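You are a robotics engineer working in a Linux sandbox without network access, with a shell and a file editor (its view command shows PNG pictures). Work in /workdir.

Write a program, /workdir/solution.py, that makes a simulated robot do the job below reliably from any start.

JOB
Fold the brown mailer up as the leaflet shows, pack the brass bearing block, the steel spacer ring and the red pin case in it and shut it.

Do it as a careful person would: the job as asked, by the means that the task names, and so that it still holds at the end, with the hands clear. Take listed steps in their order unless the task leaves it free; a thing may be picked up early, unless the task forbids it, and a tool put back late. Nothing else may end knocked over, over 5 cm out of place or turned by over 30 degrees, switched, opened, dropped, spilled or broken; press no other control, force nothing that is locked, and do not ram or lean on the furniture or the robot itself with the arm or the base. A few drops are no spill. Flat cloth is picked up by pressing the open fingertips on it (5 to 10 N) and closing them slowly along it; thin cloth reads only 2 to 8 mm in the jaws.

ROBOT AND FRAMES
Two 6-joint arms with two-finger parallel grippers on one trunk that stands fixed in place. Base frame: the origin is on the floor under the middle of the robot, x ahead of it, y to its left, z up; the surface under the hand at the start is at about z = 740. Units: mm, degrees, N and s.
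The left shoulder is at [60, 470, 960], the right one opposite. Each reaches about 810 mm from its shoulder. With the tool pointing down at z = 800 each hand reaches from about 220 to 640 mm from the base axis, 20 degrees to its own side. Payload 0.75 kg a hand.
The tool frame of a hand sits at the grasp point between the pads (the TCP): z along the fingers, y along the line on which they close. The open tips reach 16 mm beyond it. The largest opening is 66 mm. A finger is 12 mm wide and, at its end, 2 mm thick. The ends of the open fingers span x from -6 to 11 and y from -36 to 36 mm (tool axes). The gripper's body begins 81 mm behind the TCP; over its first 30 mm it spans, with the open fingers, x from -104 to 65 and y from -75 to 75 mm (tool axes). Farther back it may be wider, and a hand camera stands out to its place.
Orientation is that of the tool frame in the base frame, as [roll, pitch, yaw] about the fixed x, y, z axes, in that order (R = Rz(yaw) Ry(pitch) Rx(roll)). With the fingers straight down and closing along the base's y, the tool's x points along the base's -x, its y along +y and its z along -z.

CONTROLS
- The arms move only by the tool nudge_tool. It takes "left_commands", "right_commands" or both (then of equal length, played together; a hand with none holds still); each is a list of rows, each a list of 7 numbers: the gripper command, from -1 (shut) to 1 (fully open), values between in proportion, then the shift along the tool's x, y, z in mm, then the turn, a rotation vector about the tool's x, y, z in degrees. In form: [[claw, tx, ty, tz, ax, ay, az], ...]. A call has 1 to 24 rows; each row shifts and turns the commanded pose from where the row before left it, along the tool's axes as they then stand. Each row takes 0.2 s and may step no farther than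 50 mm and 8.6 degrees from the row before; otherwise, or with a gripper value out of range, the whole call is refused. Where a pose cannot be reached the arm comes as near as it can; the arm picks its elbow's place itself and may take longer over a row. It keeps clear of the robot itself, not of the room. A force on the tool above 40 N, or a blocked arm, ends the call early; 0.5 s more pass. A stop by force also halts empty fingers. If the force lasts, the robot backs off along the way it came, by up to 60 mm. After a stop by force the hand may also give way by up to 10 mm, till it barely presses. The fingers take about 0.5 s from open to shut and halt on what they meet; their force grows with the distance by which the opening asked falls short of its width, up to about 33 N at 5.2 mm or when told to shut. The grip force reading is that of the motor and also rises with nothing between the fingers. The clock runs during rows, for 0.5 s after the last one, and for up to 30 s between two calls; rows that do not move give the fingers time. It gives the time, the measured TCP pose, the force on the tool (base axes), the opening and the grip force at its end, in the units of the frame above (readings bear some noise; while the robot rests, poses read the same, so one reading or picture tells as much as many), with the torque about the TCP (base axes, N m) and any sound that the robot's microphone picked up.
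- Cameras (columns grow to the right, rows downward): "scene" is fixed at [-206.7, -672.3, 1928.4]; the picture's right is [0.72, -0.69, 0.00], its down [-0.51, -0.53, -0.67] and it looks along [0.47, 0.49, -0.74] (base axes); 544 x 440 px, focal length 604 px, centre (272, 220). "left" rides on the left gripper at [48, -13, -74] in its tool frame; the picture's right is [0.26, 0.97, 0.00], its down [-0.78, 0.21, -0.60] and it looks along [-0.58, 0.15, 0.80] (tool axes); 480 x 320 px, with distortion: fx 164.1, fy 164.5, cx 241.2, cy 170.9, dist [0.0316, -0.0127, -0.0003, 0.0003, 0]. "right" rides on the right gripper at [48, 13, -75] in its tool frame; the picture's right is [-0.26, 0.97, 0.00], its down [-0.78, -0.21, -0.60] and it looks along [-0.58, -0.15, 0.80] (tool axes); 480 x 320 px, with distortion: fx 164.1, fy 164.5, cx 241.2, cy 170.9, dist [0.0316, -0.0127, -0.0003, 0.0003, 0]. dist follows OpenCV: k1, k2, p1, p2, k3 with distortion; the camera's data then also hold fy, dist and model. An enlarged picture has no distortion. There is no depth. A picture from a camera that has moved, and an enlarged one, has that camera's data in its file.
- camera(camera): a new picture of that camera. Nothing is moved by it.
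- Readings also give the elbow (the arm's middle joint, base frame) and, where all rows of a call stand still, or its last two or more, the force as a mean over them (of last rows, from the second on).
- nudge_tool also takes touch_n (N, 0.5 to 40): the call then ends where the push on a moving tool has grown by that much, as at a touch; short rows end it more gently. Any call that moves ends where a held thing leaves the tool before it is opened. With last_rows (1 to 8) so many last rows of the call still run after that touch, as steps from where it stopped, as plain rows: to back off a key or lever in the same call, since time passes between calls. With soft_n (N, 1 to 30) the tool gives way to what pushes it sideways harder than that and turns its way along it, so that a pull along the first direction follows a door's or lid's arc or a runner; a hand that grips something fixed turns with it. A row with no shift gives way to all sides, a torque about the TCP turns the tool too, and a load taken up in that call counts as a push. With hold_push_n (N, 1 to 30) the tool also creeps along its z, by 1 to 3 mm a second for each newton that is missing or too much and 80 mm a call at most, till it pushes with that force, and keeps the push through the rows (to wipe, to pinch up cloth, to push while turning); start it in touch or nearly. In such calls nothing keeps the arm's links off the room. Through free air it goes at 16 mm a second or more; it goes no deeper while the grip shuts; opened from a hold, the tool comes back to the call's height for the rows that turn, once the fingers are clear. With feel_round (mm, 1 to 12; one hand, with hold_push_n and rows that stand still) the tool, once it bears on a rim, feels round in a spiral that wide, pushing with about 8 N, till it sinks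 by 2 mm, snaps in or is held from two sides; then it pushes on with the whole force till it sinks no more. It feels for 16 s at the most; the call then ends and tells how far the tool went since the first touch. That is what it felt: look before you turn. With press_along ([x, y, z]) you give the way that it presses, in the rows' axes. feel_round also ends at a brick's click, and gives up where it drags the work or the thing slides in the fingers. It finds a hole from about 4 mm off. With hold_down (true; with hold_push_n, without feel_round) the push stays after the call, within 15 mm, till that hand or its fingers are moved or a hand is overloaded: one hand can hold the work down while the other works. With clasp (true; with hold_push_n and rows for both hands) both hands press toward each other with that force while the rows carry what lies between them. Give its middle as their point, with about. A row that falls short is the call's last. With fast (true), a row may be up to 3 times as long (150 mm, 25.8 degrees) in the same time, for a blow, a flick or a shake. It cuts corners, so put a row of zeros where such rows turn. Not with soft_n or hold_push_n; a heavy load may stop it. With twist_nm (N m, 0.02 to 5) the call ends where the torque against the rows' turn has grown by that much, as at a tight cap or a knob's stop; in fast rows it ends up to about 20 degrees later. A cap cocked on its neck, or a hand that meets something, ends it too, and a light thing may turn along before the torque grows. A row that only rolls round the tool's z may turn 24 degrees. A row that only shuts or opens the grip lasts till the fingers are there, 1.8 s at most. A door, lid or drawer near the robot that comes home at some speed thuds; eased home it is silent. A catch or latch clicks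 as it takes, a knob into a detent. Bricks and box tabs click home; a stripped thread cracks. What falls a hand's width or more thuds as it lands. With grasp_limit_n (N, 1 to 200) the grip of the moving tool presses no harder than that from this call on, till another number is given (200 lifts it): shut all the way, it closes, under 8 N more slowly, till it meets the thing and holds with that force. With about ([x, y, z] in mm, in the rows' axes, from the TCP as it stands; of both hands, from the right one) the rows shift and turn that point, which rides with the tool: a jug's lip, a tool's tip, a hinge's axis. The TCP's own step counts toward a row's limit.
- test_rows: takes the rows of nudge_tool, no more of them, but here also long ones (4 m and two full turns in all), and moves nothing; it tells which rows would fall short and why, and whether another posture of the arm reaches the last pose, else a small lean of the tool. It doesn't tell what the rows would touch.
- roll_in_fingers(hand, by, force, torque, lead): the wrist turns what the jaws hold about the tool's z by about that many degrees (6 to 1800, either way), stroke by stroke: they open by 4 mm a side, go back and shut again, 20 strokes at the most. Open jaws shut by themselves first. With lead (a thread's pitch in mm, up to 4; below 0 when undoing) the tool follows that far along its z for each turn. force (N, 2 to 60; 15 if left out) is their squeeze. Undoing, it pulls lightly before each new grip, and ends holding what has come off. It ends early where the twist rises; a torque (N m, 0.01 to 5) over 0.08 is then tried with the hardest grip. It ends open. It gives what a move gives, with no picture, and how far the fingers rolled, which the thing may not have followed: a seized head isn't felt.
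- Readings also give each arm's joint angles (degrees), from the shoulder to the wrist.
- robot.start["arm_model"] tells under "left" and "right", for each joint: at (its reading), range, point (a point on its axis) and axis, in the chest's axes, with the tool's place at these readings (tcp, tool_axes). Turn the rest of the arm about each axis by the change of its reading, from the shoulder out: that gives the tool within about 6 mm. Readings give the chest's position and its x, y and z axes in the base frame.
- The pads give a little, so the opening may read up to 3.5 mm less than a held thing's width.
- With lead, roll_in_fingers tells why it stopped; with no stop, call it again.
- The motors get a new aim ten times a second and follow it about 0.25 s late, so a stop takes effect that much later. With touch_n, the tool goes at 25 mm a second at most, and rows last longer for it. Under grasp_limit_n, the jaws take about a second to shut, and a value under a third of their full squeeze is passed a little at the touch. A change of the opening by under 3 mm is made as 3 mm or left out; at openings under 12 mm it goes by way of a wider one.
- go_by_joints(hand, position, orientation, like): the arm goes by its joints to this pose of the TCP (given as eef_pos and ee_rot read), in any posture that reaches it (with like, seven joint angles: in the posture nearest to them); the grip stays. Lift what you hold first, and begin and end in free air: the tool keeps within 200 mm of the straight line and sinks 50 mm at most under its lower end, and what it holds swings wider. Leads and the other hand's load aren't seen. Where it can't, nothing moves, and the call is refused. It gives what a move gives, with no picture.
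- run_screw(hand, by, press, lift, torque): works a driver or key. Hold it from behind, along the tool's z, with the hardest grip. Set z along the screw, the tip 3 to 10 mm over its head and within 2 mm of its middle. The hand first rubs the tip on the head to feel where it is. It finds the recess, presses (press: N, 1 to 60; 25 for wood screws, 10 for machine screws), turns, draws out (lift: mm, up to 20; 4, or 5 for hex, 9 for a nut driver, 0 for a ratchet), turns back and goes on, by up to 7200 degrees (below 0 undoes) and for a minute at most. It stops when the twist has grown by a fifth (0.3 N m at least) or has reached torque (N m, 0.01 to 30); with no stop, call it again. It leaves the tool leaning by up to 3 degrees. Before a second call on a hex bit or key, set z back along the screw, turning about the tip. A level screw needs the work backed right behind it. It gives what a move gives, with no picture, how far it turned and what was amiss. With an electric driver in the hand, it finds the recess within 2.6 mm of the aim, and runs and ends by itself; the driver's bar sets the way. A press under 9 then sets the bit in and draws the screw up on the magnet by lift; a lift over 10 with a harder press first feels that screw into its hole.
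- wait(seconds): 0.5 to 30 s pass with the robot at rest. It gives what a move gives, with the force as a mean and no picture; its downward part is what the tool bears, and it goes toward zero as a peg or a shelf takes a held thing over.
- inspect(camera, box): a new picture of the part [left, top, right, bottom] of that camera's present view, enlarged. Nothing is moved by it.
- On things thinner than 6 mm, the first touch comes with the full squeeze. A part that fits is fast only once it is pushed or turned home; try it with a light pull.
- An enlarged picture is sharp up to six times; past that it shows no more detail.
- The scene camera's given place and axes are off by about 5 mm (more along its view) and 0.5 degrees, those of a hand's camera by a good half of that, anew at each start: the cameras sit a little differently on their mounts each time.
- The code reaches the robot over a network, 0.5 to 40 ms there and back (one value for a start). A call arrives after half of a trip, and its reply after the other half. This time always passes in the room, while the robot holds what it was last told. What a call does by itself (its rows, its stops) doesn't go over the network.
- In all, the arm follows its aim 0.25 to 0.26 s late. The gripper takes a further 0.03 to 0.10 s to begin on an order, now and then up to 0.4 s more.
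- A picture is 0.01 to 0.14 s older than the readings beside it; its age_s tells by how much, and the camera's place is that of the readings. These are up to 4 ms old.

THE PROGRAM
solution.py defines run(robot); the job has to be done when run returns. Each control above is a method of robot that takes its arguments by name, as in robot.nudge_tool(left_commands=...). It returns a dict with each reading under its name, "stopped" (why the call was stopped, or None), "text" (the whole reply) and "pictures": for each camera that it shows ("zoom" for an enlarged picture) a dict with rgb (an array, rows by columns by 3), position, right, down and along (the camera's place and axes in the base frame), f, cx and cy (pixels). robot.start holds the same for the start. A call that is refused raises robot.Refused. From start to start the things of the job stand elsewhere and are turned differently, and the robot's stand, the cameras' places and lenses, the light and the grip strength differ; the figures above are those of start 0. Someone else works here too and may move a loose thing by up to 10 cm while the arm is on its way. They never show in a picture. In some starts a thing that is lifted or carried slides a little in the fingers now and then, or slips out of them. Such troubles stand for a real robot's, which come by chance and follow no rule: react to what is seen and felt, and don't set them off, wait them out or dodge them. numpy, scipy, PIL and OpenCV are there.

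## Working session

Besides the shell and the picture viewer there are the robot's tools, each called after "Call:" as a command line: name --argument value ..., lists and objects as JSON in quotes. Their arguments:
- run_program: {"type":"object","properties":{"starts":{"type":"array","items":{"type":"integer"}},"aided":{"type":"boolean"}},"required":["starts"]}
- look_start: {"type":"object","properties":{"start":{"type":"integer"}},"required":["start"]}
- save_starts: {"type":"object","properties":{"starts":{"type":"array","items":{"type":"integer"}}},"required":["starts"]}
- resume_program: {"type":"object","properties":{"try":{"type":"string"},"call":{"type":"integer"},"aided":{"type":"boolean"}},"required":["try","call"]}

Start 0 reads:
time: 0.0
left_eef_pos: [349.8, 291.1, 1017.2]
left_ee_rot: [179.4, -0.9, -180.0]
left_contact_force: [-0.1, 0.3, -0.3]
left_ft_torque: [-0.02, -0.05, 0.0]
left_grip_width: 66.0
left_gripper_force: 0.0
left_joint angles: [31.7, -2.3, 0.0, 100.9, 0.0, 82.4, 31.6]
left_elbow: [100.9, 445.0, 1262.0]
right_eef_pos: [350.1, -19.2, 965.4]
right_ee_rot: [-178.9, -0.8, -179.5]
right_contact_force: [-0.2, -0.4, 0.0]
right_ft_torque: [0.0, 0.02, 0.01]
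right_grip_width: 66.0
right_gripper_force: 0.0
right_joint angles: [57.2, 40.9, 0.0, 45.9, 0.1, 94.6, 56.7]
right_elbow: [191.2, -267.0, 1147.9]
chest position: [-0.0, -0.1, 959.9]
chest axes: [[1.0, 0.0, 0.0], [0.0, 1.0, 0.0], [0.0, 0.0, 1.0]]
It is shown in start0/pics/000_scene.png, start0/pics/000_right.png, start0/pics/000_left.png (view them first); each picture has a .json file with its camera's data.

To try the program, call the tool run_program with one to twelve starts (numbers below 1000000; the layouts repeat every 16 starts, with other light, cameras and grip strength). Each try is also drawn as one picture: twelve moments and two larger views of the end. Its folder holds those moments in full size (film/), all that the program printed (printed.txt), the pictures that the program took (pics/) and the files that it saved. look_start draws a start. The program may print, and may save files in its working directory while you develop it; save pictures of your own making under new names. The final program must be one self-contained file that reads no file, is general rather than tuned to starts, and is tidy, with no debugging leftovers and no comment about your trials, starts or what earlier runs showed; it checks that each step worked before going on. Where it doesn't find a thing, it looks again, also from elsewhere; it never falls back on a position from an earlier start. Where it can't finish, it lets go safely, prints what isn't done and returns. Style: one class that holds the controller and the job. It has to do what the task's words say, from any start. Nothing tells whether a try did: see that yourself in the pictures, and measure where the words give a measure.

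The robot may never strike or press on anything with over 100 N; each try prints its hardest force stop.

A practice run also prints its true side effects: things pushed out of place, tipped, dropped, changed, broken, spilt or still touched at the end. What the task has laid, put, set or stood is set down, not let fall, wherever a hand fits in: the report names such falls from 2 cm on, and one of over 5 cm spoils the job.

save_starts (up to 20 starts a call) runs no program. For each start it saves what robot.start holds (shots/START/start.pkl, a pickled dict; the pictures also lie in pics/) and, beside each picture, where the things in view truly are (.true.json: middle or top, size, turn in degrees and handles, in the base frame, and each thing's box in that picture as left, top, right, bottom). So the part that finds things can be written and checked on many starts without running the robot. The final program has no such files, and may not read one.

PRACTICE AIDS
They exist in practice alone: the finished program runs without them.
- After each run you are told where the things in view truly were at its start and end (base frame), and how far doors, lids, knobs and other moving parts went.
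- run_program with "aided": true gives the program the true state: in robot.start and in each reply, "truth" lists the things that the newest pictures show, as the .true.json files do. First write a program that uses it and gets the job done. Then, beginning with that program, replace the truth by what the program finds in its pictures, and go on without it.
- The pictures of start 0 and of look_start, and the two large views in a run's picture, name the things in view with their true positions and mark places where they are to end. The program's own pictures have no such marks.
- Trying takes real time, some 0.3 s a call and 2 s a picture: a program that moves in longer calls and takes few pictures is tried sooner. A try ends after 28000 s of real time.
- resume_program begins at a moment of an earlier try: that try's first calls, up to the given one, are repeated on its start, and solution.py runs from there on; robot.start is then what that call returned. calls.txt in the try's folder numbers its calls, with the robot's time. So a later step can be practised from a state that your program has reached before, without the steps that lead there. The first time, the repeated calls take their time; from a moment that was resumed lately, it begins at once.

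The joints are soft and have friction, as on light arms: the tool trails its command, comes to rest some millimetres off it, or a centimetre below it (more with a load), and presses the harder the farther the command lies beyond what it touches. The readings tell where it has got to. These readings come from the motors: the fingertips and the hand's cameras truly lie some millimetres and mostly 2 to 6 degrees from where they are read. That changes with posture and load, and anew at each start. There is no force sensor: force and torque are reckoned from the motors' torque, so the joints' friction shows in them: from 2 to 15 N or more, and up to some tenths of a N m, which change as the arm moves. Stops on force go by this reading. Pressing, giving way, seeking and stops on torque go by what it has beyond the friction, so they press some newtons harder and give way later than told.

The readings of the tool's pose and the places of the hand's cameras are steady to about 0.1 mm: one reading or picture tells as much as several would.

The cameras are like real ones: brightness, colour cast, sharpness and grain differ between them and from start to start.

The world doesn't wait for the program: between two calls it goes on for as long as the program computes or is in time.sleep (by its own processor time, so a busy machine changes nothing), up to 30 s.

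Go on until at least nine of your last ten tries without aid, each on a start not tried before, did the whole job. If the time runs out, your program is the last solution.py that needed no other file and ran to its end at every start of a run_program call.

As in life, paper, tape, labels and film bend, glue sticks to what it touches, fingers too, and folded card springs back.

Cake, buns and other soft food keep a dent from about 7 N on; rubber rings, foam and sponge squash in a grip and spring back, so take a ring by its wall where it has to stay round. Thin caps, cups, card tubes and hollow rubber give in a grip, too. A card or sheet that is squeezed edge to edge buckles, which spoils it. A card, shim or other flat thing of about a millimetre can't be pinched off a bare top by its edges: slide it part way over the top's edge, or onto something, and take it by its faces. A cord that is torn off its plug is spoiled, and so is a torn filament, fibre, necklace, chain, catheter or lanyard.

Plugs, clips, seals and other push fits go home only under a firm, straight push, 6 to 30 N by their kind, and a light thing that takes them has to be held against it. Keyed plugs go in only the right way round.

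```bash
cd /workdir && ls -laR . | head -50 && cat start0/pics/*.json && nproc && free -g && python3 -c "import numpy, scipy, cv2, PIL; print(numpy.__version__, scipy.__version__, cv2.__version__, PIL.__version__)"
```

```text
.:
total 16
drwxr-xr-x  4 agent agent 4096 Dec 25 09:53 .
drwxr-xr-x 22 root  root  4096 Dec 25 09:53 ..
drwxr-xr-x  2 agent agent 4096 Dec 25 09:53 pics
drwxr-xr-x  3 agent agent 4096 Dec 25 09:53 start0

./pics:
total 8
drwxr-xr-x 2 agent agent 4096 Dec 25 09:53 .
drwxr-xr-x 4 agent agent 4096 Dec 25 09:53 ..

./start0:
total 12
drwxr-xr-x 3 agent agent 4096 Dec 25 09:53 .
drwxr-xr-x 4 agent agent 4096 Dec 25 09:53 ..
drwxr-xr-x 2 agent agent 4096 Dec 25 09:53 pics

./start0/pics:
total 768
drwxr-xr-x 2 agent agent   4096 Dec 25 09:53 .
drwxr-xr-x 3 agent agent   4096 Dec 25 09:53 ..
-rw-r--r-- 1 agent agent    275 Jan  1  1970 000_left.json
-rw-r--r-- 1 agent agent 222250 Jan  1  1970 000_left.png
-rw-r--r-- 1 agent agent    276 Jan  1  1970 000_right.json
-rw-r--r-- 1 agent agent 206196 Jan  1  1970 000_right.png
-rw-r--r-- 1 agent agent    198 Jan  1  1970 000_scene.json
-rw-r--r-- 1 agent agent 330941 Jan  1  1970 000_scene.png
{"position": [303.7, 278.2, 1091.8], "right": [-0.2551, 0.9668, 0.0136], "down": [0.7845, 0.1987, 0.5874], "along": [0.5652, 0.1606, -0.8092], "f": 164.1, "cx": 241.2, "cy": 170.9, "fy": 164.5, "dist": [0.0316, -0.0127, -0.0003, 0.0003, 0], "model": "radial", "age_s": 0.107}{"position": [304.1, -4.9, 1039.6], "right": [0.2474, 0.9686, -0.0222], "down": [0.7856, -0.1871, 0.5899], "along": [0.5672, -0.1634, -0.8071], "f": 164.1, "cx": 241.2, "cy": 170.9, "fy": 164.5, "dist": [0.0316, -0.0127, -0.0003, 0.0003, 0], "model": "radial", "age_s": 0.125}{"position": [-206.7, -672.3, 1928.4], "right": [0.7243, -0.6895, 0.0], "down":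 [-0.5087, -0.5344, -0.6749], "along": [0.4654, 0.4889, -0.7379], "f": 604.4, "cx": 272.0, "cy": 220.0, "age_s": 0.112}2
               total        used        free      shared  buff/cache   available
Mem:               3           0           3           0           0           3
Swap:              0           0           0
2.3.5 1.16.1 4.12.0 12.3.0
```

View /workdir/start0/pics/000_scene.png

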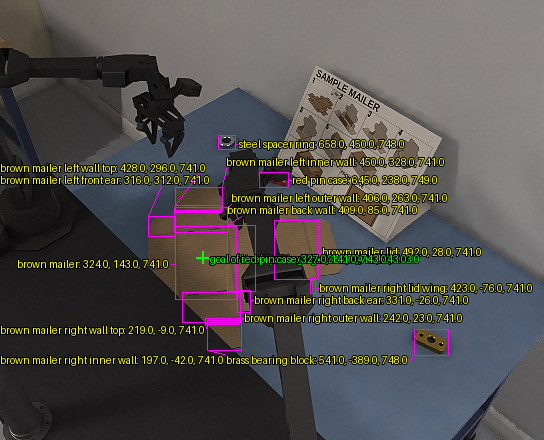

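View /workdir/start0/pics/000_right.png

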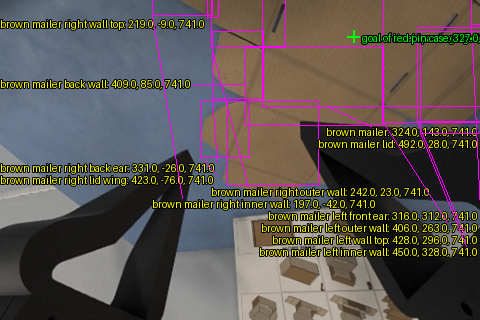

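View /workdir/start0/pics/000_left.png

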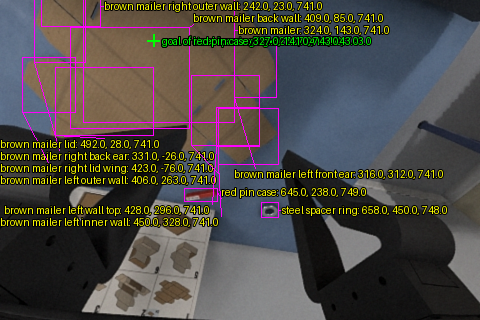

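Call:
save_starts --starts '[0,1,2,3,4,5,6,7,8,9,10,11,12,13,14,15]'

```text
shots/0: start.pkl, pics/000_scene.true.json, pics/000_right.true.json, pics/000_left.true.json
shots/1: start.pkl, pics/000_scene.true.json, pics/000_right.true.json, pics/000_left.true.json
shots/2: start.pkl, pics/000_scene.true.json, pics/000_right.true.json, pics/000_left.true.json
shots/3: start.pkl, pics/000_scene.true.json, pics/000_right.true.json, pics/000_left.true.json
shots/4: start.pkl, pics/000_scene.true.json, pics/000_right.true.json, pics/000_left.true.json
shots/5: start.pkl, pics/000_scene.true.json, pics/000_right.true.json, pics/000_left.true.json
shots/6: start.pkl, pics/000_scene.true.json, pics/000_right.true.json, pics/000_left.true.json
shots/7: start.pkl, pics/000_scene.true.json, pics/000_right.true.json, pics/000_left.true.json
shots/8: start.pkl, pics/000_scene.true.json, pics/000_right.true.json, pics/000_left.true.json
shots/9: start.pkl, pics/000_scene.true.json, pics/000_right.true.json, pics/000_left.true.json
shots/10: start.pkl, pics/000_scene.true.json, pics/000_right.true.json, pics/000_left.true.json
shots/11: start.pkl, pics/000_scene.true.json, pics/000_right.true.json, pics/000_left.true.json
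shots/12: start.pkl, pics/000_scene.true.json, pics/000_right.true.json, pics/000_left.true.json
shots/13: start.pkl, pics/000_scene.true.json, pics/000_right.true.json, pics/000_left.true.json
shots/14: start.pkl, pics/000_scene.true.json, pics/000_right.true.json, pics/000_left.true.json
shots/15: start.pkl, pics/000_scene.true.json, pics/000_right.true.json, pics/000_left.true.json
```

```bash
cd /workdir && ls -R shots/0; cat shots/0/pics/000_scene.true.json; echo; python3 -c "
import pickle
d=pickle.load(open('shots/0/start.pkl','rb'))
for k,v in d.items():
    if k=='pictures':
        for c,p in v.items(): print(c,{a:(b.shape if hasattr(b,'shape') and a=='rgb' else b) for a,b in p.items()})
    else: print(k,':',v)
"
```

```text
shots/0:
pics
start.pkl

shots/0/pics:
000_left.json
000_left.png
000_left.true.json
000_right.json
000_right.png
000_right.true.json
000_scene.json
000_scene.png
000_scene.true.json
{"time_s": 0.0, "things": [{"name": "brown mailer", "centre": [324.0, 143.0, 741.0], "size": [216.0, 133.0, 3.0], "yaw": -124.0, "tilt": 0, "foot_top_z": [740.0, 743.0], "box": [175, 226, 236, 299]}, {"name": "brass bearing block", "centre": [541.0, -389.0, 748.0], "size": [70.0, 34.0, 16.0], "yaw": 105.0, "tilt": 0, "foot_top_z": [740.0, 756.0], "box": [414, 329, 448, 355]}, {"name": "brown mailer inside", "top": [327.0, 141.0, 743.0], "size": [172.0, 106.0], "yaw": -124.0}, {"name": "steel spacer ring", "centre": [658.0, 450.0, 748.0], "size": [50.0, 50.0, 16.0], "yaw": 159.0, "tilt": 0, "foot_top_z": [740.0, 756.0], "box": [218, 135, 235, 149]}, {"name": "red pin case", "centre": [645.0, 238.0, 749.0], "size": [92.0, 18.0, 18.0], "yaw": -63.0, "tilt": 0, "foot_top_z": [740.0, 758.0], "box": [259, 172, 288, 187]}, {"name": "brown mailer right back ear", "centre":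 [331.0, -26.0, 741.0], "handles": [[314.0, -44.0, 741.0]], "moves": "turns", "axis": [-0.83, 0.56, 0.0], "pivot": [350.0, -2.0, 741.0], "now": 0.0, "shut_open": [90.0, 0.0], "box": [237, 290, 250, 312]}, {"name": "brown mailer right lid wing", "centre": [423.0, -76.0, 741.0], "handles": [[418.0, -107.0, 741.0]], "moves": "turns", "axis": [-0.83, 0.56, 0.0], "pivot": [436.0, -52.0, 741.0], "now": 0.0, "shut_open": [90.0, 0.0], "box": [310, 278, 315, 293]}, {"name": "brown mailer right outer wall", "centre": [242.0, 23.0, 741.0], "moves": "turns", "axis": [-0.83, 0.56, 0.0], "pivot": [263.0, 54.0, 741.0], "now": -0.0, "shut_open": [90.0, 0.0], "box": [182, 292, 240, 322]}, {"name": "brown mailer back wall", "centre": [409.0, 85.0, 741.0], "moves": "turns", "axis": [-0.56, -0.83, 0.0], "pivot": [379.0, 106.0, 741.0], "now": -0.0, "shut_open": [90.0, 0.0], "box": [227, 225, 255, 291]}, {"name": "brown mailer right wall top", "centre": [219.0, -9.0, 741.0], "moves": "turns", "axis": [-0.83, 0.56, 0.0], "pivot": [221.0, -7.0, 741.0], "now": 0.0, "shut_open": [90.0, 0.0], "box": [205, 318, 239, 324]}, {"name": "brown mailer lid", "centre": [492.0, 28.0, 741.0], "moves": "turns", "axis": [-0.56, -0.83, 0.0], "pivot": [439.0, 64.0, 741.0], "now": -0.0, "shut_open": [90.0, 0.0], "box": [274, 220, 318, 279]}, {"name": "brown mailer right inner wall", "centre": [197.0, -42.0, 741.0], "handles": [[181.0, -65.0, 741.0]], "moves": "turns", "axis": [-0.83, 0.56, 0.0], "pivot": [217.0, -12.0, 741.0], "now": 0.0, "shut_open": [90.0, 0.0], "box": [207, 320, 241, 350]}, {"name": "brown mailer left front ear", "centre": [316.0, 312.0, 741.0], "handles": [[333.0, 330.0, 741.0]], "moves": "turns", "axis": [0.83, -0.56, 0.0], "pivot": [297.0, 288.0, 741.0], "now": -0.0, "shut_open": [90.0, 0.0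], "box": [148, 216, 175, 236]}, {"name": "brown mailer left outer wall", "centre": [406.0, 263.0, 741.0], "moves": "turns", "axis": [0.83, -0.56, 0.0], "pivot": [385.0, 232.0, 741.0], "now": 0.0, "shut_open": [90.0, 0.0], "box": [174, 207, 227, 232]}, {"name": "brown mailer left wall top", "centre": [428.0, 296.0, 741.0], "moves": "turns", "axis": [0.83, -0.56, 0.0], "pivot": [426.0, 293.0, 741.0], "now": 0.0, "shut_open": [90.0, 0.0], "box": [175, 205, 221, 212]}, {"name": "brown mailer left inner wall", "centre": [450.0, 328.0, 741.0], "handles": [[466.0, 351.0, 741.0]], "moves": "turns", "axis": [0.83, -0.56, 0.0], "pivot": [430.0, 298.0, 741.0], "now": 0.0, "shut_open": [90.0, 0.0], "box": [175, 187, 222, 210]}]}
stopped : None
text : time: 0.0
left_eef_pos: [349.8, 291.1, 1017.2]
left_ee_rot: [179.4, -0.9, -180.0]
left_contact_force: [-0.1, 0.3, -0.3]
left_ft_torque: [-0.02, -0.05, 0.0]
left_grip_width: 66.0
left_gripper_force: 0.0
left_joint angles: [31.7, -2.3, 0.0, 100.9, 0.0, 82.4, 31.6]
left_elbow: [100.9, 445.0, 1262.0]
right_eef_pos: [350.1, -19.2, 965.4]
right_ee_rot: [-178.9, -0.8, -179.5]
right_contact_force: [-0.2, -0.4, 0.0]
right_ft_torque: [0.0, 0.02, 0.01]
right_grip_width: 66.0
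right_gripper_force: 0.0
right_joint angles: [57.2, 40.9, 0.0, 45.9, 0.1, 94.6, 56.7]
right_elbow: [191.2, -267.0, 1147.9]
chest position: [-0.0, -0.1, 959.9]
chest axes: [[1.0, 0.0, 0.0], [0.0, 1.0, 0.0], [0.0, 0.0, 1.0]]
time : 0.0
left_eef_pos : [349.8, 291.1, 1017.2]
left_ee_rot : [179.4, -0.9, -180.0]
left_contact_force : [-0.1, 0.3, -0.3]
left_ft_torque : [-0.02, -0.05, 0.0]
left_grip_width : 66.0
left_gripper_force : 0.0
left_joint angles : [31.7, -2.3, 0.0, 100.9, 0.0, 82.4, 31.6]
left_elbow : [100.9, 445.0, 1262.0]
right_eef_pos : [350.1, -19.2, 965.4]
right_ee_rot : [-178.9, -0.8, -179.5]
right_contact_force : [-0.2, -0.4, 0.0]
right_ft_torque : [0.0, 0.02, 0.01]
right_grip_width : 66.0
right_gripper_force : 0.0
right_joint angles : [57.2, 40.9, 0.0, 45.9, 0.1, 94.6, 56.7]
right_elbow : [191.2, -267.0, 1147.9]
chest position : [-0.0, -0.1, 959.9]
chest axes : [[1.0, 0.0, 0.0], [0.0, 1.0, 0.0], [0.0, 0.0, 1.0]]
scene {'position': array([-206.7, -672.3, 1928.4]), 'right': array([ 0.7243, -0.6895,  0.    ]), 'down': array([-0.5087, -0.5344, -0.6749]), 'along': array([ 0.4654,  0.4889, -0.7379]), 'f': 604.4, 'cx': 272.0, 'cy': 220.0, 'age_s': 0.112, 'rgb': (440, 544, 3)}
right {'position': array([ 304.1,   -4.9, 1039.6]), 'right': array([ 0.2474,  0.9686, -0.0222]), 'down': array([ 0.7856, -0.1871,  0.5899]), 'along': array([ 0.5672, -0.1634, -0.8071]), 'f': 164.1, 'cx': 241.2, 'cy': 170.9, 'fy': 164.5, 'dist': array([ 0.0316, -0.0127, -0.0003,  0.0003,  0.    ]), 'model': 'radial', 'age_s': 0.125, 'rgb': (320, 480, 3)}
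left {'position': array([ 303.7,  278.2, 1091.8]), 'right': array([-0.2551,  0.9668,  0.0136]), 'down': array([0.7845, 0.1987, 0.5874]), 'along': array([ 0.5652,  0.1606, -0.8092]), 'f': 164.1, 'cx': 241.2, 'cy': 170.9, 'fy': 164.5, 'dist': array([ 0.0316, -0.0127, -0.0003,  0.0003,  0.    ]), 'model': 'radial', 'age_s': 0.107, 'rgb': (320, 480, 3)}
arm_model : {'left': {'at': [31.69, -2.27, 0.0, 100.95, -0.02, 82.39, 31.61], 'range': [[-175.0, 175.0], [-104.0, 70.0], [0.0, 0.0], [2.0, 178.0], [-175.0, 175.0], [-105.0, 126.0], [-175.0, 175.0]], 'point': [[60.0, 470.0, -48.0], [60.0, 470.0, 0.0], [60.0, 470.0, 0.0], [100.5, 445.0, 302.1], [268.7, 341.1, 271.9], [352.9, 289.2, 256.9], [351.2, 290.2, 152.1]], 'axis': [[0.0, 0.0, -1.0], [0.5254, 0.8509, 0.0], [0.0, 0.0, 0.0], [0.5254, 0.8509, 0.0], [-0.8411, 0.5193, 0.1509], [0.5254, 0.8509, 0.0003], [0.0157, -0.0101, 0.9998]], 'slides': [False, False, False, False, False, False, False], 'tcp': [349.8, 291.2, 57.2], 'tool_axes': [[-0.9999, 0.0006, 0.0149], [0.0008, 0.9999, 0.01], [-0.0149, 0.0101, -0.9998]]}, 'right': {'at': [57.19, 40.87, 0.0, 45.87, 0.09, 94.65, 56.66], 'range': [[-175.0, 175.0], [-104.0, 70.0], [0.0, 0.0], [2.0, 178.0], [-175.0, 175.0], [-105.0, 126.0], [-175.0, 175.0]], 'point': [[60.0, -470.0, -48.1], [60.0, -470.0, 0.0], [60.0, -470.0, 0.0], [190.8, -267.2, 187.9], [298.9, -99.3, 199.3], [353.0, -15.4, 205.0], [351.5, -17.5, 100.2]], 'axis': [[0.0, 0.0, 1.0], [-0.8405, 0.5418, 0.0], [0.0, 0.0, 0.0], [-0.8405, 0.5418, 0.0], [0.5409, 0.8391, 0.0569], [-0.8405, 0.5417, 0.0016], [-0.0144, -0.0195, -0.9997]], 'slides': [False, False, False, False, False, False, False], 'tcp': [350.2, -19.3, 5.3], 'tool_axes': [[-0.9999, -0.0085, 0.0138], [-0.0088, 0.9998, -0.0193], [-0.0136, -0.0194, -0.9997]]}}
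```

```bash
cd /workdir && python3 -c "
from PIL import Image
W,H=544,440
for k in range(2):
    im=Image.new('RGB',(W*3,H*3))
    for i in range(8):
        im.paste(Image.open(f'shots/{k*8+i}/pics/000_scene.png'),((i%3)*W,(i//3)*H))
    im.save(f'pics/sheet{k}.png')
"
```

```text
(no output)
```

View /workdir/pics/sheet0.png

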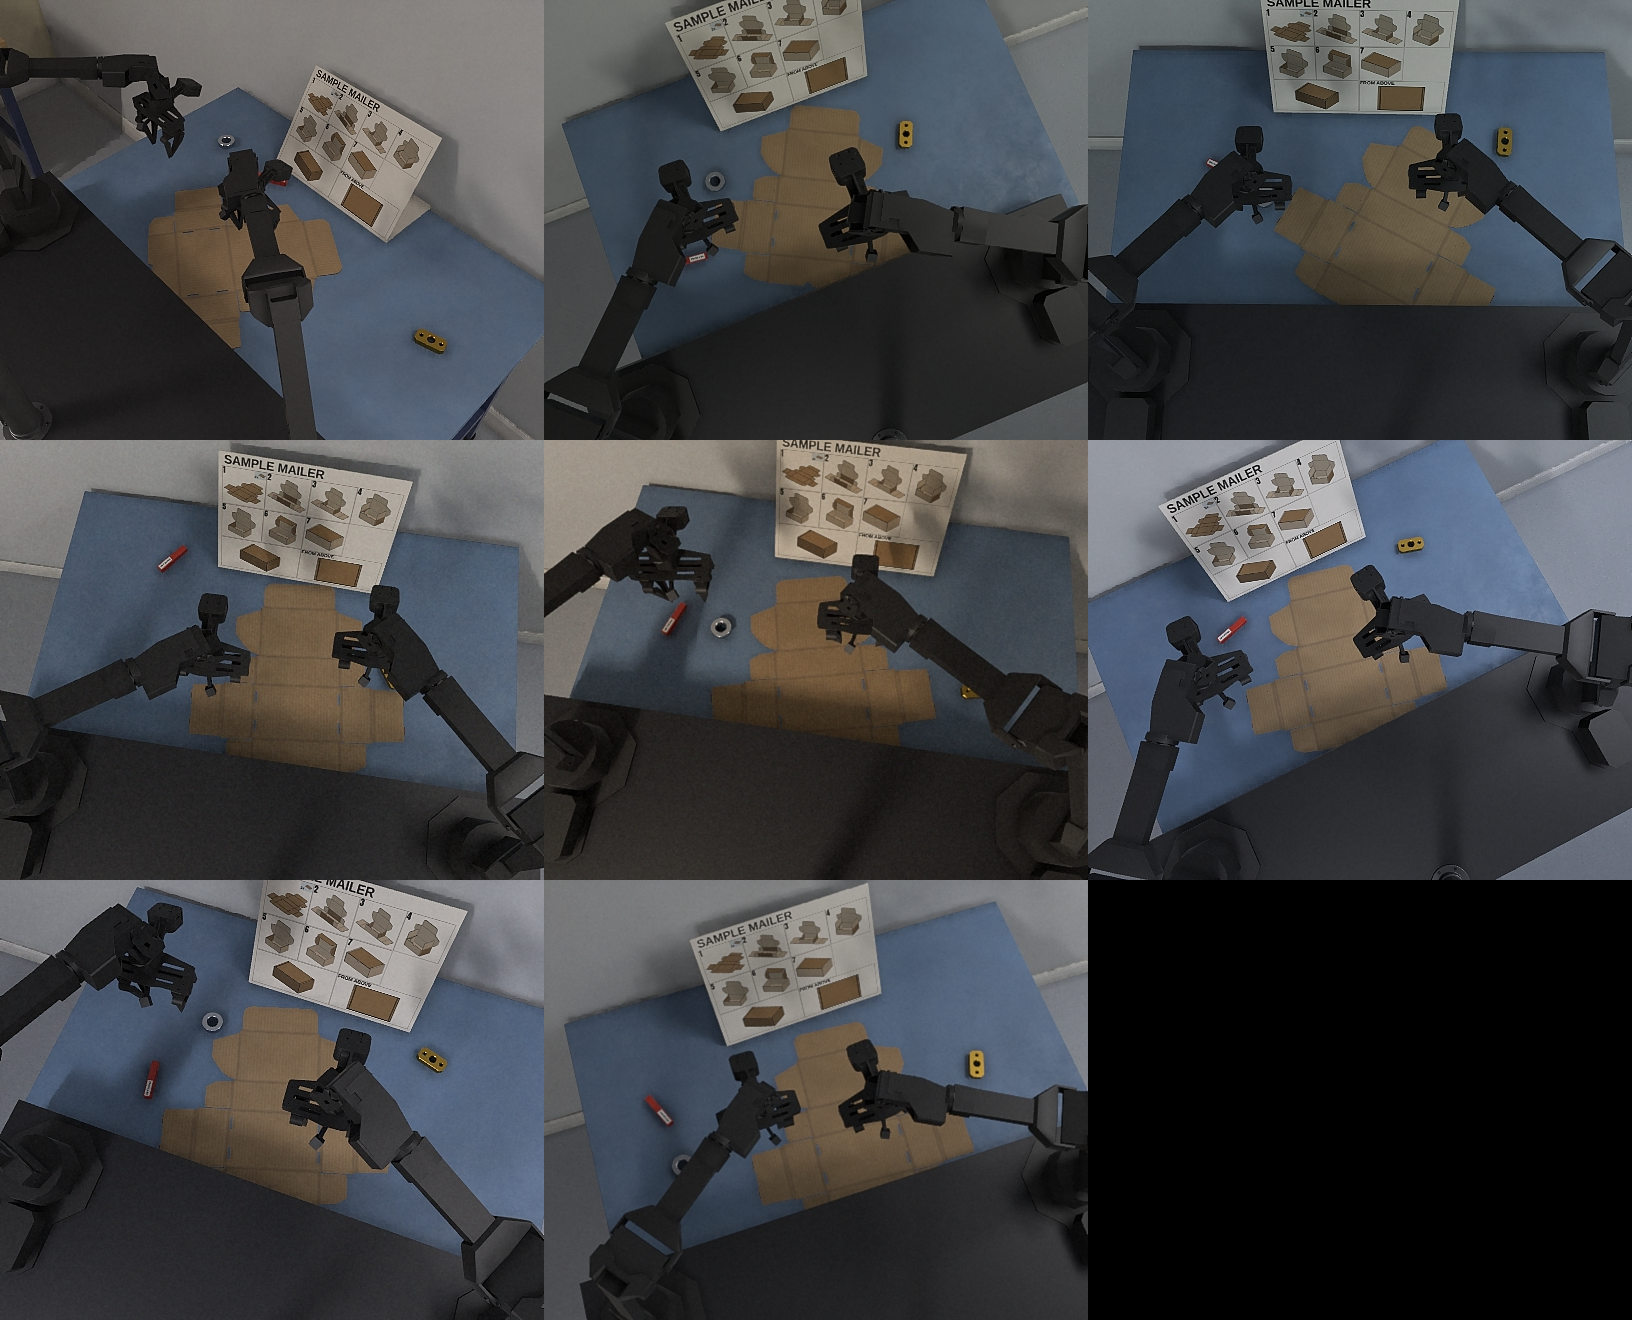

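View /workdir/pics/sheet1.png

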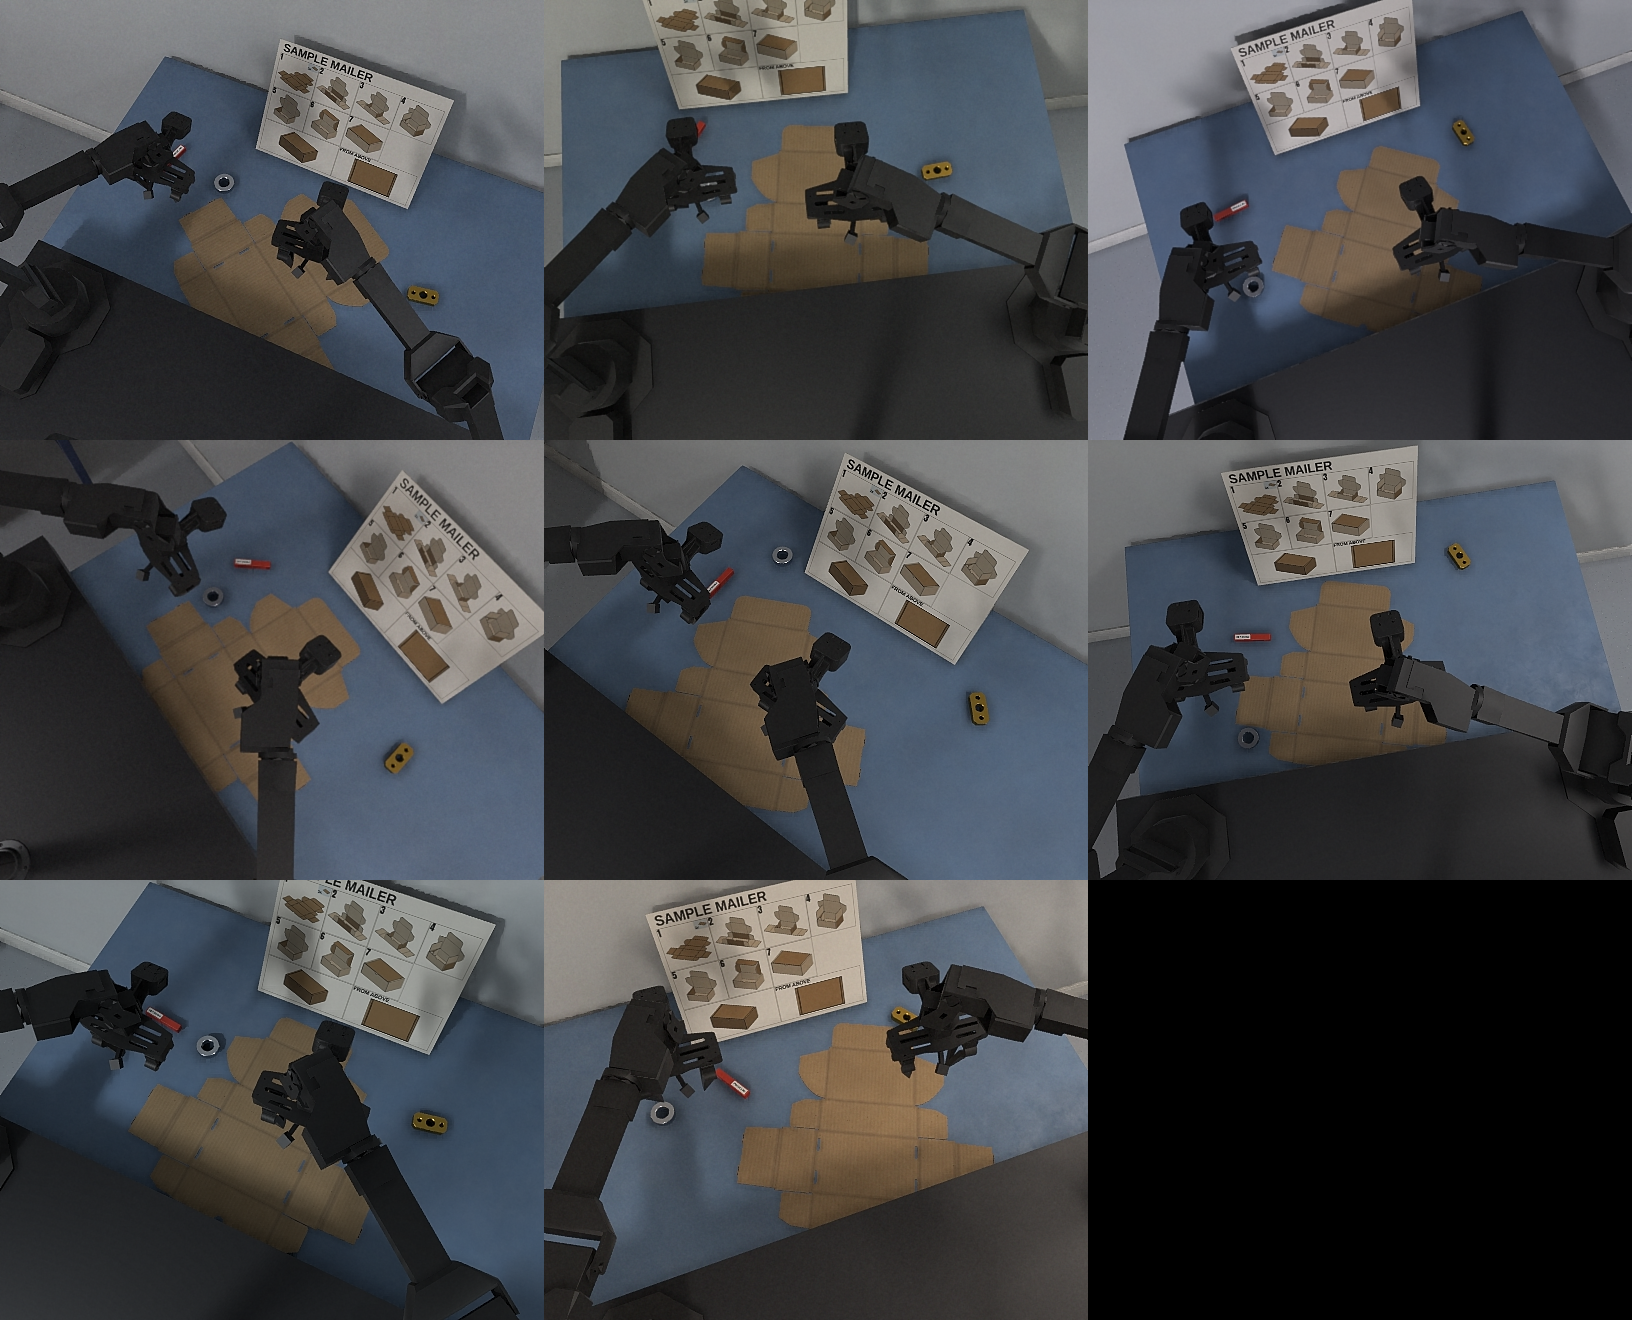

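```bash
cd /workdir && python3 -c "
import json,pickle
for s in range(16):
    d={}
    for c in ['scene','left','right']:
        for t in json.load(open(f'shots/{s}/pics/000_{c}.true.json'))['things']: d[t['name']]=t
    st=pickle.load(open(f'shots/{s}/start.pkl','rb'))
    print(s, 'scene',st['pictures']['scene']['position'], round(st['pictures']['scene']['f']), 'L',st['left_eef_pos'],'R',st['right_eef_pos'], st['chest position'], st['arm_model']['left']['point'][1])
    for n in ['brown mailer','brown mailer inside','brass bearing block','steel spacer ring','red pin case']:
        if n in d: print('    ',n,d[n].get('centre',d[n].get('top')),d[n]['size'],d[n]['yaw'])
    print('     others',[n for n in d if not n.startswith('brown') and n not in ['brass bearing block','steel spacer ring','red pin case']])
"
cat > solution.py <<'E'
def run(robot):
    r=robot.inspect(camera='scene',box=[270,50,450,250])
    print(r['text'])
    r=robot.inspect(camera='scene',box=[295,75,375,155])
    r=robot.inspect(camera='scene',box=[350,110,430,190])
    r=robot.inspect(camera='scene',box=[280,110,360,190])
    r=robot.inspect(camera='scene',box=[325,145,405,225])
    print([a for a in dir(robot) if not a.startswith('__')])
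E
```

```text
0 scene [-206.7 -672.3 1928.4] 604 L [349.8, 291.1, 1017.2] R [350.1, -19.2, 965.4] [-0.0, -0.1, 959.9] [60.0, 470.0, 0.0]
     brown mailer [324.0, 143.0, 741.0] [216.0, 133.0, 3.0] -124.0
     brown mailer inside [327.0, 141.0, 743.0] [172.0, 106.0] -124.0
     brass bearing block [541.0, -389.0, 748.0] [70.0, 34.0, 16.0] 105.0
     steel spacer ring [658.0, 450.0, 748.0] [50.0, 50.0, 16.0] 159.0
     red pin case [645.0, 238.0, 749.0] [92.0, 18.0, 18.0] -63.0
     others []
1 scene [ 249.4    7.2 1763.3] 393 L [378.2, 175.7, 971.8] R [271.6, -97.7, 1056.3] [0.0, 0.1, 960.0] [60.0, 470.0, 0.0]
     brown mailer [312.0, -20.0, 741.0] [216.0, 133.0, 3.0] -117.0
     brown mailer inside [316.0, -22.0, 743.0] [172.0, 106.0] -117.0
     brass bearing block [464.0, -342.0, 748.0] [70.0, 34.0, 16.0] 156.0
     steel spacer ring [529.0, 169.0, 748.0] [50.0, 50.0, 16.0] 120.0
     red pin case [362.0, 301.0, 749.0] [92.0, 18.0, 18.0] -96.0
     others []
2 scene [  42.4    9.7 2130.5] 604 L [356.9, 216.8, 979.4] R [389.4, -148.9, 974.4] [0.2, -0.0, 959.8] [60.0, 470.0, 0.0]
     brown mailer [292.0, -37.0, 741.0] [216.0, 133.0, 3.0] -118.0
     brown mailer inside [296.0, -39.0, 743.0] [172.0, 106.0] -118.0
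     brass bearing block [581.0, -330.0, 748.0] [70.0, 34.0, 16.0] 175.0
     steel spacer ring [439.0, 245.0, 748.0] [50.0, 50.0, 16.0] -135.0
     red pin case [506.0, 344.0, 749.0] [92.0, 18.0, 18.0] 64.0
     others []
3 scene [ 162.4  -32.6 1828.1] 444 L [333.0, 119.1, 976.7] R [377.2, -178.0, 992.8] [0.0, 0.0, 960.2] [60.0, 470.0, 0.0]
     brown mailer [302.0, -67.0, 741.0] [216.0, 133.0, 3.0] -84.0
     brown mailer inside [306.0, -67.0, 743.0] [172.0, 106.0] -84.0
     brass bearing block [427.0, -286.0, 748.0] [70.0, 34.0, 16.0] -148.0
     steel spacer ring [440.0, 223.0, 748.0] [50.0, 50.0, 16.0] -63.0
     red pin case [658.0, 313.0, 749.0] [92.0, 18.0, 18.0] 143.0
     others []
4 scene [   6.4  -18.6 1761.3] 442 L [385.8, 293.4, 986.7] R [347.3, -53.7, 968.1] [-0.2, 0.0, 960.2] [60.0, 470.0, 0.0]
     brown mailer [270.0, 2.0, 741.0] [216.0, 133.0, 3.0] -77.0
     brown mailer inside [274.0, 3.0, 743.0] [172.0, 106.0] -77.0
     brass bearing block [349.0, -355.0, 748.0] [70.0, 34.0, 16.0] 102.0
     steel spacer ring [420.0, 278.0, 748.0] [50.0, 50.0, 16.0] -100.0
     red pin case [428.0, 399.0, 749.0] [92.0, 18.0, 18.0] 162.0
     others []
5 scene [ 219.7    2.2 1793.8] 397 L [392.7, 228.9, 1006.4] R [332.4, -117.7, 1018.1] [0.0, -0.0, 960.1] [60.0, 470.0, 0.0]
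     brown mailer [300.0, 20.0, 741.0] [216.0, 133.0, 3.0] -103.0
     brown mailer inside [304.0, 19.0, 743.0] [172.0, 106.0] -103.0
     brass bearing block [579.0, -313.0, 748.0] [70.0, 34.0, 16.0] -106.0
     steel spacer ring [508.0, 331.0, 748.0] [50.0, 50.0, 16.0] 115.0
     red pin case [579.0, 226.0, 749.0] [92.0, 18.0, 18.0] 107.0
     others []
6 scene [ 108.2    4.8 1762.8] 448 L [421.7, 327.8, 1013.9] R [286.5, -25.2, 1045.2] [0.1, -0.2, 960.0] [60.0, 470.0, 0.0]
     brown mailer [290.0, 65.0, 741.0] [216.0, 133.0, 3.0] -74.0
     brown mailer inside [294.0, 66.0, 743.0] [172.0, 106.0] -74.0
     brass bearing block [598.0, -228.0, 748.0] [70.0, 34.0, 16.0] -108.0
     steel spacer ring [516.0, 303.0, 748.0] [50.0, 50.0, 16.0] 52.0
     red pin case [330.0, 385.0, 749.0] [92.0, 18.0, 18.0] -169.0
     others []
7 scene [   8.9  135.8 2164.5] 604 L [324.2, 142.0, 1019.6] R [277.8, -77.4, 1036.1] [-0.2, -0.1, 960.1] [60.0, 470.0, 0.0]
     brown mailer [273.0, -67.0, 741.0] [216.0, 133.0, 3.0] -94.0
     brown mailer inside [277.0, -67.0, 743.0] [172.0, 106.0] -94.0
     brass bearing block [398.0, -409.0, 748.0] [70.0, 34.0, 16.0] -21.0
     steel spacer ring [375.0, 348.0, 748.0] [50.0, 50.0, 16.0] 83.0
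     red pin case [524.0, 370.0, 749.0] [92.0, 18.0, 18.0] -155.0
     others []
8 scene [-113.5 -116.4 2084.9] 604 L [331.6, 335.3, 1009.9] R [287.8, -10.7, 1052.9] [-0.0, -0.0, 960.0] [60.0, 470.0, 0.0]
     brown mailer [288.0, 120.0, 741.0] [216.0, 133.0, 3.0] -124.0
     brown mailer inside [292.0, 117.0, 743.0] [172.0, 106.0] -124.0
     brass bearing block [440.0, -244.0, 748.0] [70.0, 34.0, 16.0] -80.0
     steel spacer ring [519.0, 308.0, 748.0] [50.0, 50.0, 16.0] -100.0
     red pin case [529.0, 464.0, 749.0] [92.0, 18.0, 18.0] -14.0
     others []
9 scene [ 125.5   20.6 1807.1] 460 L [359.7, 212.9, 966.5] R [283.5, -57.2, 1059.0] [-0.0, 0.1, 960.0] [60.0, 470.0, 0.0]
     brown mailer [239.0, 14.0, 741.0] [216.0, 133.0, 3.0] -99.0
     brown mailer inside [243.0, 14.0, 743.0] [172.0, 106.0] -99.0
     brass bearing block [422.0, -299.0, 748.0] [70.0, 34.0, 16.0] -86.0
     steel spacer ring [438.0, 245.0, 748.0] [50.0, 50.0, 16.0] 109.0
     red pin case [574.0, 275.0, 749.0] [92.0, 18.0, 18.0] 143.0
     others []
10 scene [ 229.   115.3 1800.3] 418 L [389.7, 315.1, 989.6] R [284.2, -47.9, 1019.4] [-0.1, 0.0, 960.0] [60.0, 470.0, 0.0]
     brown mailer [310.0, 34.0, 741.0] [216.0, 133.0, 3.0] -126.0
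     brown mailer inside [313.0, 32.0, 743.0] [172.0, 106.0] -126.0
     brass bearing block [580.0, -323.0, 748.0] [70.0, 34.0, 16.0] 9.0
     steel spacer ring [387.0, 333.0, 748.0] [50.0, 50.0, 16.0] 88.0
     red pin case [594.0, 329.0, 749.0] [92.0, 18.0, 18.0] -83.0
     others []
11 scene [ 249.7 -201.6 1750.2] 443 L [352.2, 224.9, 1017.8] R [343.4, -78.0, 1013.6] [-0.1, 0.1, 960.2] [60.0, 470.0, 0.0]
     brown mailer [305.0, 45.0, 741.0] [216.0, 133.0, 3.0] -92.0
     brown mailer inside [309.0, 45.0, 743.0] [172.0, 106.0] -92.0
     brass bearing block [540.0, -294.0, 748.0] [70.0, 34.0, 16.0] -170.0
     steel spacer ring [427.0, 271.0, 748.0] [50.0, 50.0, 16.0] 80.0
     red pin case [559.0, 289.0, 749.0] [92.0, 18.0, 18.0] 139.0
     others []
12 scene [ 151.2 -284.7 1785.2] 506 L [375.1, 184.0, 986.8] R [329.2, -127.2, 993.1] [0.0, -0.1, 959.9] [60.0, 470.0, 0.0]
     brown mailer [288.0, 14.0, 741.0] [216.0, 133.0, 3.0] -64.0
     brown mailer inside [292.0, 16.0, 743.0] [172.0, 106.0] -64.0
     brass bearing block [637.0, -364.0, 748.0] [70.0, 34.0, 16.0] 38.0
     steel spacer ring [700.0, 220.0, 748.0] [50.0, 50.0, 16.0] 75.0
     red pin case [548.0, 296.0, 749.0] [92.0, 18.0, 18.0] 180.0
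     others []
13 scene [ 205.3   54.2 1800.7] 419 L [350.0, 288.6, 1063.6] R [286.7, -23.6, 1052.0] [-0.2, 0.0, 960.1] [60.0, 470.0, 0.0]
     brown mailer [296.0, 87.0, 741.0] [216.0, 133.0, 3.0] -106.0
     brown mailer inside [300.0, 86.0, 743.0] [172.0, 106.0] -106.0
     brass bearing block [647.0, -284.0, 748.0] [70.0, 34.0, 16.0] 22.0
     steel spacer ring [267.0, 323.0, 748.0] [50.0, 50.0, 16.0] -50.0
     red pin case [517.0, 284.0, 749.0] [92.0, 18.0, 18.0] 82.0
     others []
14 scene [ 123.9 -156.9 1732. ] 492 L [360.4, 212.2, 966.2] R [335.7, -108.3, 1044.9] [-0.2, 0.0, 959.9] [60.0, 470.0, 0.0]
     brown mailer [320.0, -9.0, 741.0] [216.0, 133.0, 3.0] -92.0
     brown mailer inside [324.0, -9.0, 743.0] [172.0, 106.0] -92.0
     brass bearing block [547.0, -320.0, 748.0] [70.0, 34.0, 16.0] 101.0
     steel spacer ring [512.0, 187.0, 748.0] [50.0, 50.0, 16.0] -93.0
     red pin case [531.0, 311.0, 749.0] [92.0, 18.0, 18.0] 82.0
     others []
15 scene [  44.3  193.6 1727.1] 489 L [431.7, 286.6, 999.2] R [336.8, -101.3, 1005.1] [0.1, 0.0, 959.9] [60.0, 470.0, 0.0]
     brown mailer [274.0, 1.0, 741.0] [216.0, 133.0, 3.0] -114.0
     brown mailer inside [278.0, -1.0, 743.0] [172.0, 106.0] -114.0
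     brass bearing block [569.0, -214.0, 748.0] [70.0, 34.0, 16.0] -145.0
     steel spacer ring [520.0, 371.0, 748.0] [50.0, 50.0, 16.0] -120.0
     red pin case [541.0, 213.0, 749.0] [92.0, 18.0, 18.0] -148.0
     others []
```

Call:
run_program --starts '[0]' --aided true

```text
start 0: the program ran to its end; ended at 0 s after 5 calls; force stops 0; side effects: none; picture: runs/002_start0/film.png
truly, at the start (base frame, mm): brown mailer middle [324.0, 143.0, 741.0], turned -124.0 degrees; brass bearing block middle [541.0, -389.0, 748.0], turned 105.0 degrees; brown mailer inside top [327.0, 141.0, 743.0], turned -124.0 degrees; steel spacer ring middle [658.0, 450.0, 748.0], turned 159.0 degrees; red pin case middle [645.0, 238.0, 749.0], turned -63.0 degrees; brown mailer right back ear middle [331.0, -26.0, 741.0], turned to 0.0 degrees (shut 90.0, open 0.0); brown mailer right lid wing middle [423.0, -76.0, 741.0], turned to 0.0 degrees (shut 90.0, open 0.0); brown mailer right outer wall middle [242.0, 23.0, 741.0], turned to -0.0 degrees (shut 90.0, open 0.0); brown mailer back wall middle [409.0, 85.0, 741.0], turned to -0.0 degrees (shut 90.0, open 0.0); brown mailer right wall top middle [219.0, -9.0, 741.0], turned to 0.0 degrees (shut 90.0, open 0.0); brown mailer lid middle [492.0, 28.0, 741.0], turned to -0.0 degrees (shut 90.0, open 0.0); brown mailer right inner wall middle [197.0, -42.0, 741.0], turned to 0.0 degrees (shut 90.0, open 0.0); brown mailer left front ear middle [316.0, 312.0, 741.0], turned to -0.0 degrees (shut 90.0, open 0.0); brown mailer left outer wall middle [406.0, 263.0, 741.0], turned to 0.0 degrees (shut 90.0, open 0.0); brown mailer left wall top middle [428.0, 296.0, 741.0], turned to 0.0 degrees (shut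 90.0, open 0.0); brown mailer left inner wall middle [450.0, 328.0, 741.0], turned to 0.0 degrees (shut 90.0, open 0.0)
truly, at the end (base frame, mm): brown mailer middle [324.0, 143.0, 741.0], turned -124.0 degrees; brass bearing block middle [541.0, -389.0, 748.0], turned 105.0 degrees; brown mailer inside top [327.0, 141.0, 743.0], turned -124.0 degrees; steel spacer ring middle [658.0, 450.0, 748.0], turned 159.0 degrees; red pin case middle [645.0, 238.0, 749.0], turned -63.0 degrees; brown mailer right back ear middle [331.0, -26.0, 741.0], turned to 0.0 degrees (shut 90.0, open 0.0); brown mailer right lid wing middle [423.0, -76.0, 741.0], turned to 0.0 degrees (shut 90.0, open 0.0); brown mailer right outer wall middle [242.0, 23.0, 741.0], turned to -0.0 degrees (shut 90.0, open 0.0); brown mailer back wall middle [409.0, 85.0, 741.0], turned to -0.0 degrees (shut 90.0, open 0.0); brown mailer right wall top middle [219.0, -9.0, 741.0], turned to 0.0 degrees (shut 90.0, open 0.0); brown mailer lid middle [492.0, 28.0, 741.0], turned to -0.0 degrees (shut 90.0, open 0.0); brown mailer right inner wall middle [197.0, -42.0, 741.0], turned to 0.0 degrees (shut 90.0, open 0.0); brown mailer left front ear middle [316.0, 312.0, 741.0], turned to -0.0 degrees (shut 90.0, open 0.0); brown mailer left outer wall middle [406.0, 263.0, 741.0], turned to 0.0 degrees (shut 90.0, open 0.0); brown mailer left wall top middle [428.0, 296.0, 741.0], turned to 0.0 degrees (shut 90.0, open 0.0); brown mailer left inner wall middle [450.0, 328.0, 741.0], turned to 0.0 degrees (shut 90.0, open 0.0)
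truly, parts that move: brown mailer right back ear turns from 90 (shut) to 0 (open) degrees: 0 at the start, 0 to 0 on the way, 0 at the end; brown mailer right lid wing turns from 90 (shut) to 0 (open) degrees: 0 at the start, 0 to 0 on the way, 0 at the end; brown mailer right outer wall turns from 90 (shut) to 0 (open) degrees: -0 at the start, -0 to -0 on the way, -0 at the end; brown mailer back wall turns from 90 (shut) to 0 (open) degrees: -0 at the start, -0 to -0 on the way, -0 at the end; brown mailer right wall top turns from 90 (shut) to 0 (open) degrees: 0 at the start, 0 to 0 on the way, 0 at the end; brown mailer lid turns from 90 (shut) to 0 (open) degrees: -0 at the start, -0 to -0 on the way, -0 at the end; brown mailer right inner wall turns from 90 (shut) to 0 (open) degrees: 0 at the start, 0 to 0 on the way, 0 at the end; brown mailer left front ear turns from 90 (shut) to 0 (open) degrees: -0 at the start, -0 to -0 on the way, -0 at the end
2.20 times; it has an f, cx and cy of its own
['Refused', '_answer', '_n', 'start']
```

```bash
cd /workdir && ls -R runs/002_start0; cat runs/002_start0/calls.txt; python3 -c "
from PIL import Image
import glob
for f in sorted(glob.glob('runs/002_start0/pics/*.png')): print(f, Image.open(f).size)"
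```

```text
runs/002_start0:
calls.txt
film
film.png
pics
printed.txt
solution.py

runs/002_start0/film:
00_0s.png
01_0s.png
02_0s.png
03_0s.png
04_0s.png
05_0s.png
06_0s.png
07_0s.png
08_0s.png
09_0s.png
10_0s.png
11_0s.png

runs/002_start0/pics:
000_left.json
000_left.png
000_right.json
000_right.png
000_scene.json
000_scene.png
001_zoom.json
001_zoom.png
002_zoom.json
002_zoom.png
003_zoom.json
003_zoom.png
004_zoom.json
004_zoom.png
005_zoom.json
005_zoom.png
1 0.0 s inspect
2 0.1 s inspect
3 0.1 s inspect
4 0.1 s inspect
5 0.1 s inspect
runs/002_start0/pics/000_left.png (480, 320)
runs/002_start0/pics/000_right.png (480, 320)
runs/002_start0/pics/000_scene.png (544, 440)
runs/002_start0/pics/001_zoom.png (544, 440)
runs/002_start0/pics/002_zoom.png (544, 440)
runs/002_start0/pics/003_zoom.png (544, 440)
runs/002_start0/pics/004_zoom.png (544, 440)
runs/002_start0/pics/005_zoom.png (544, 440)
```

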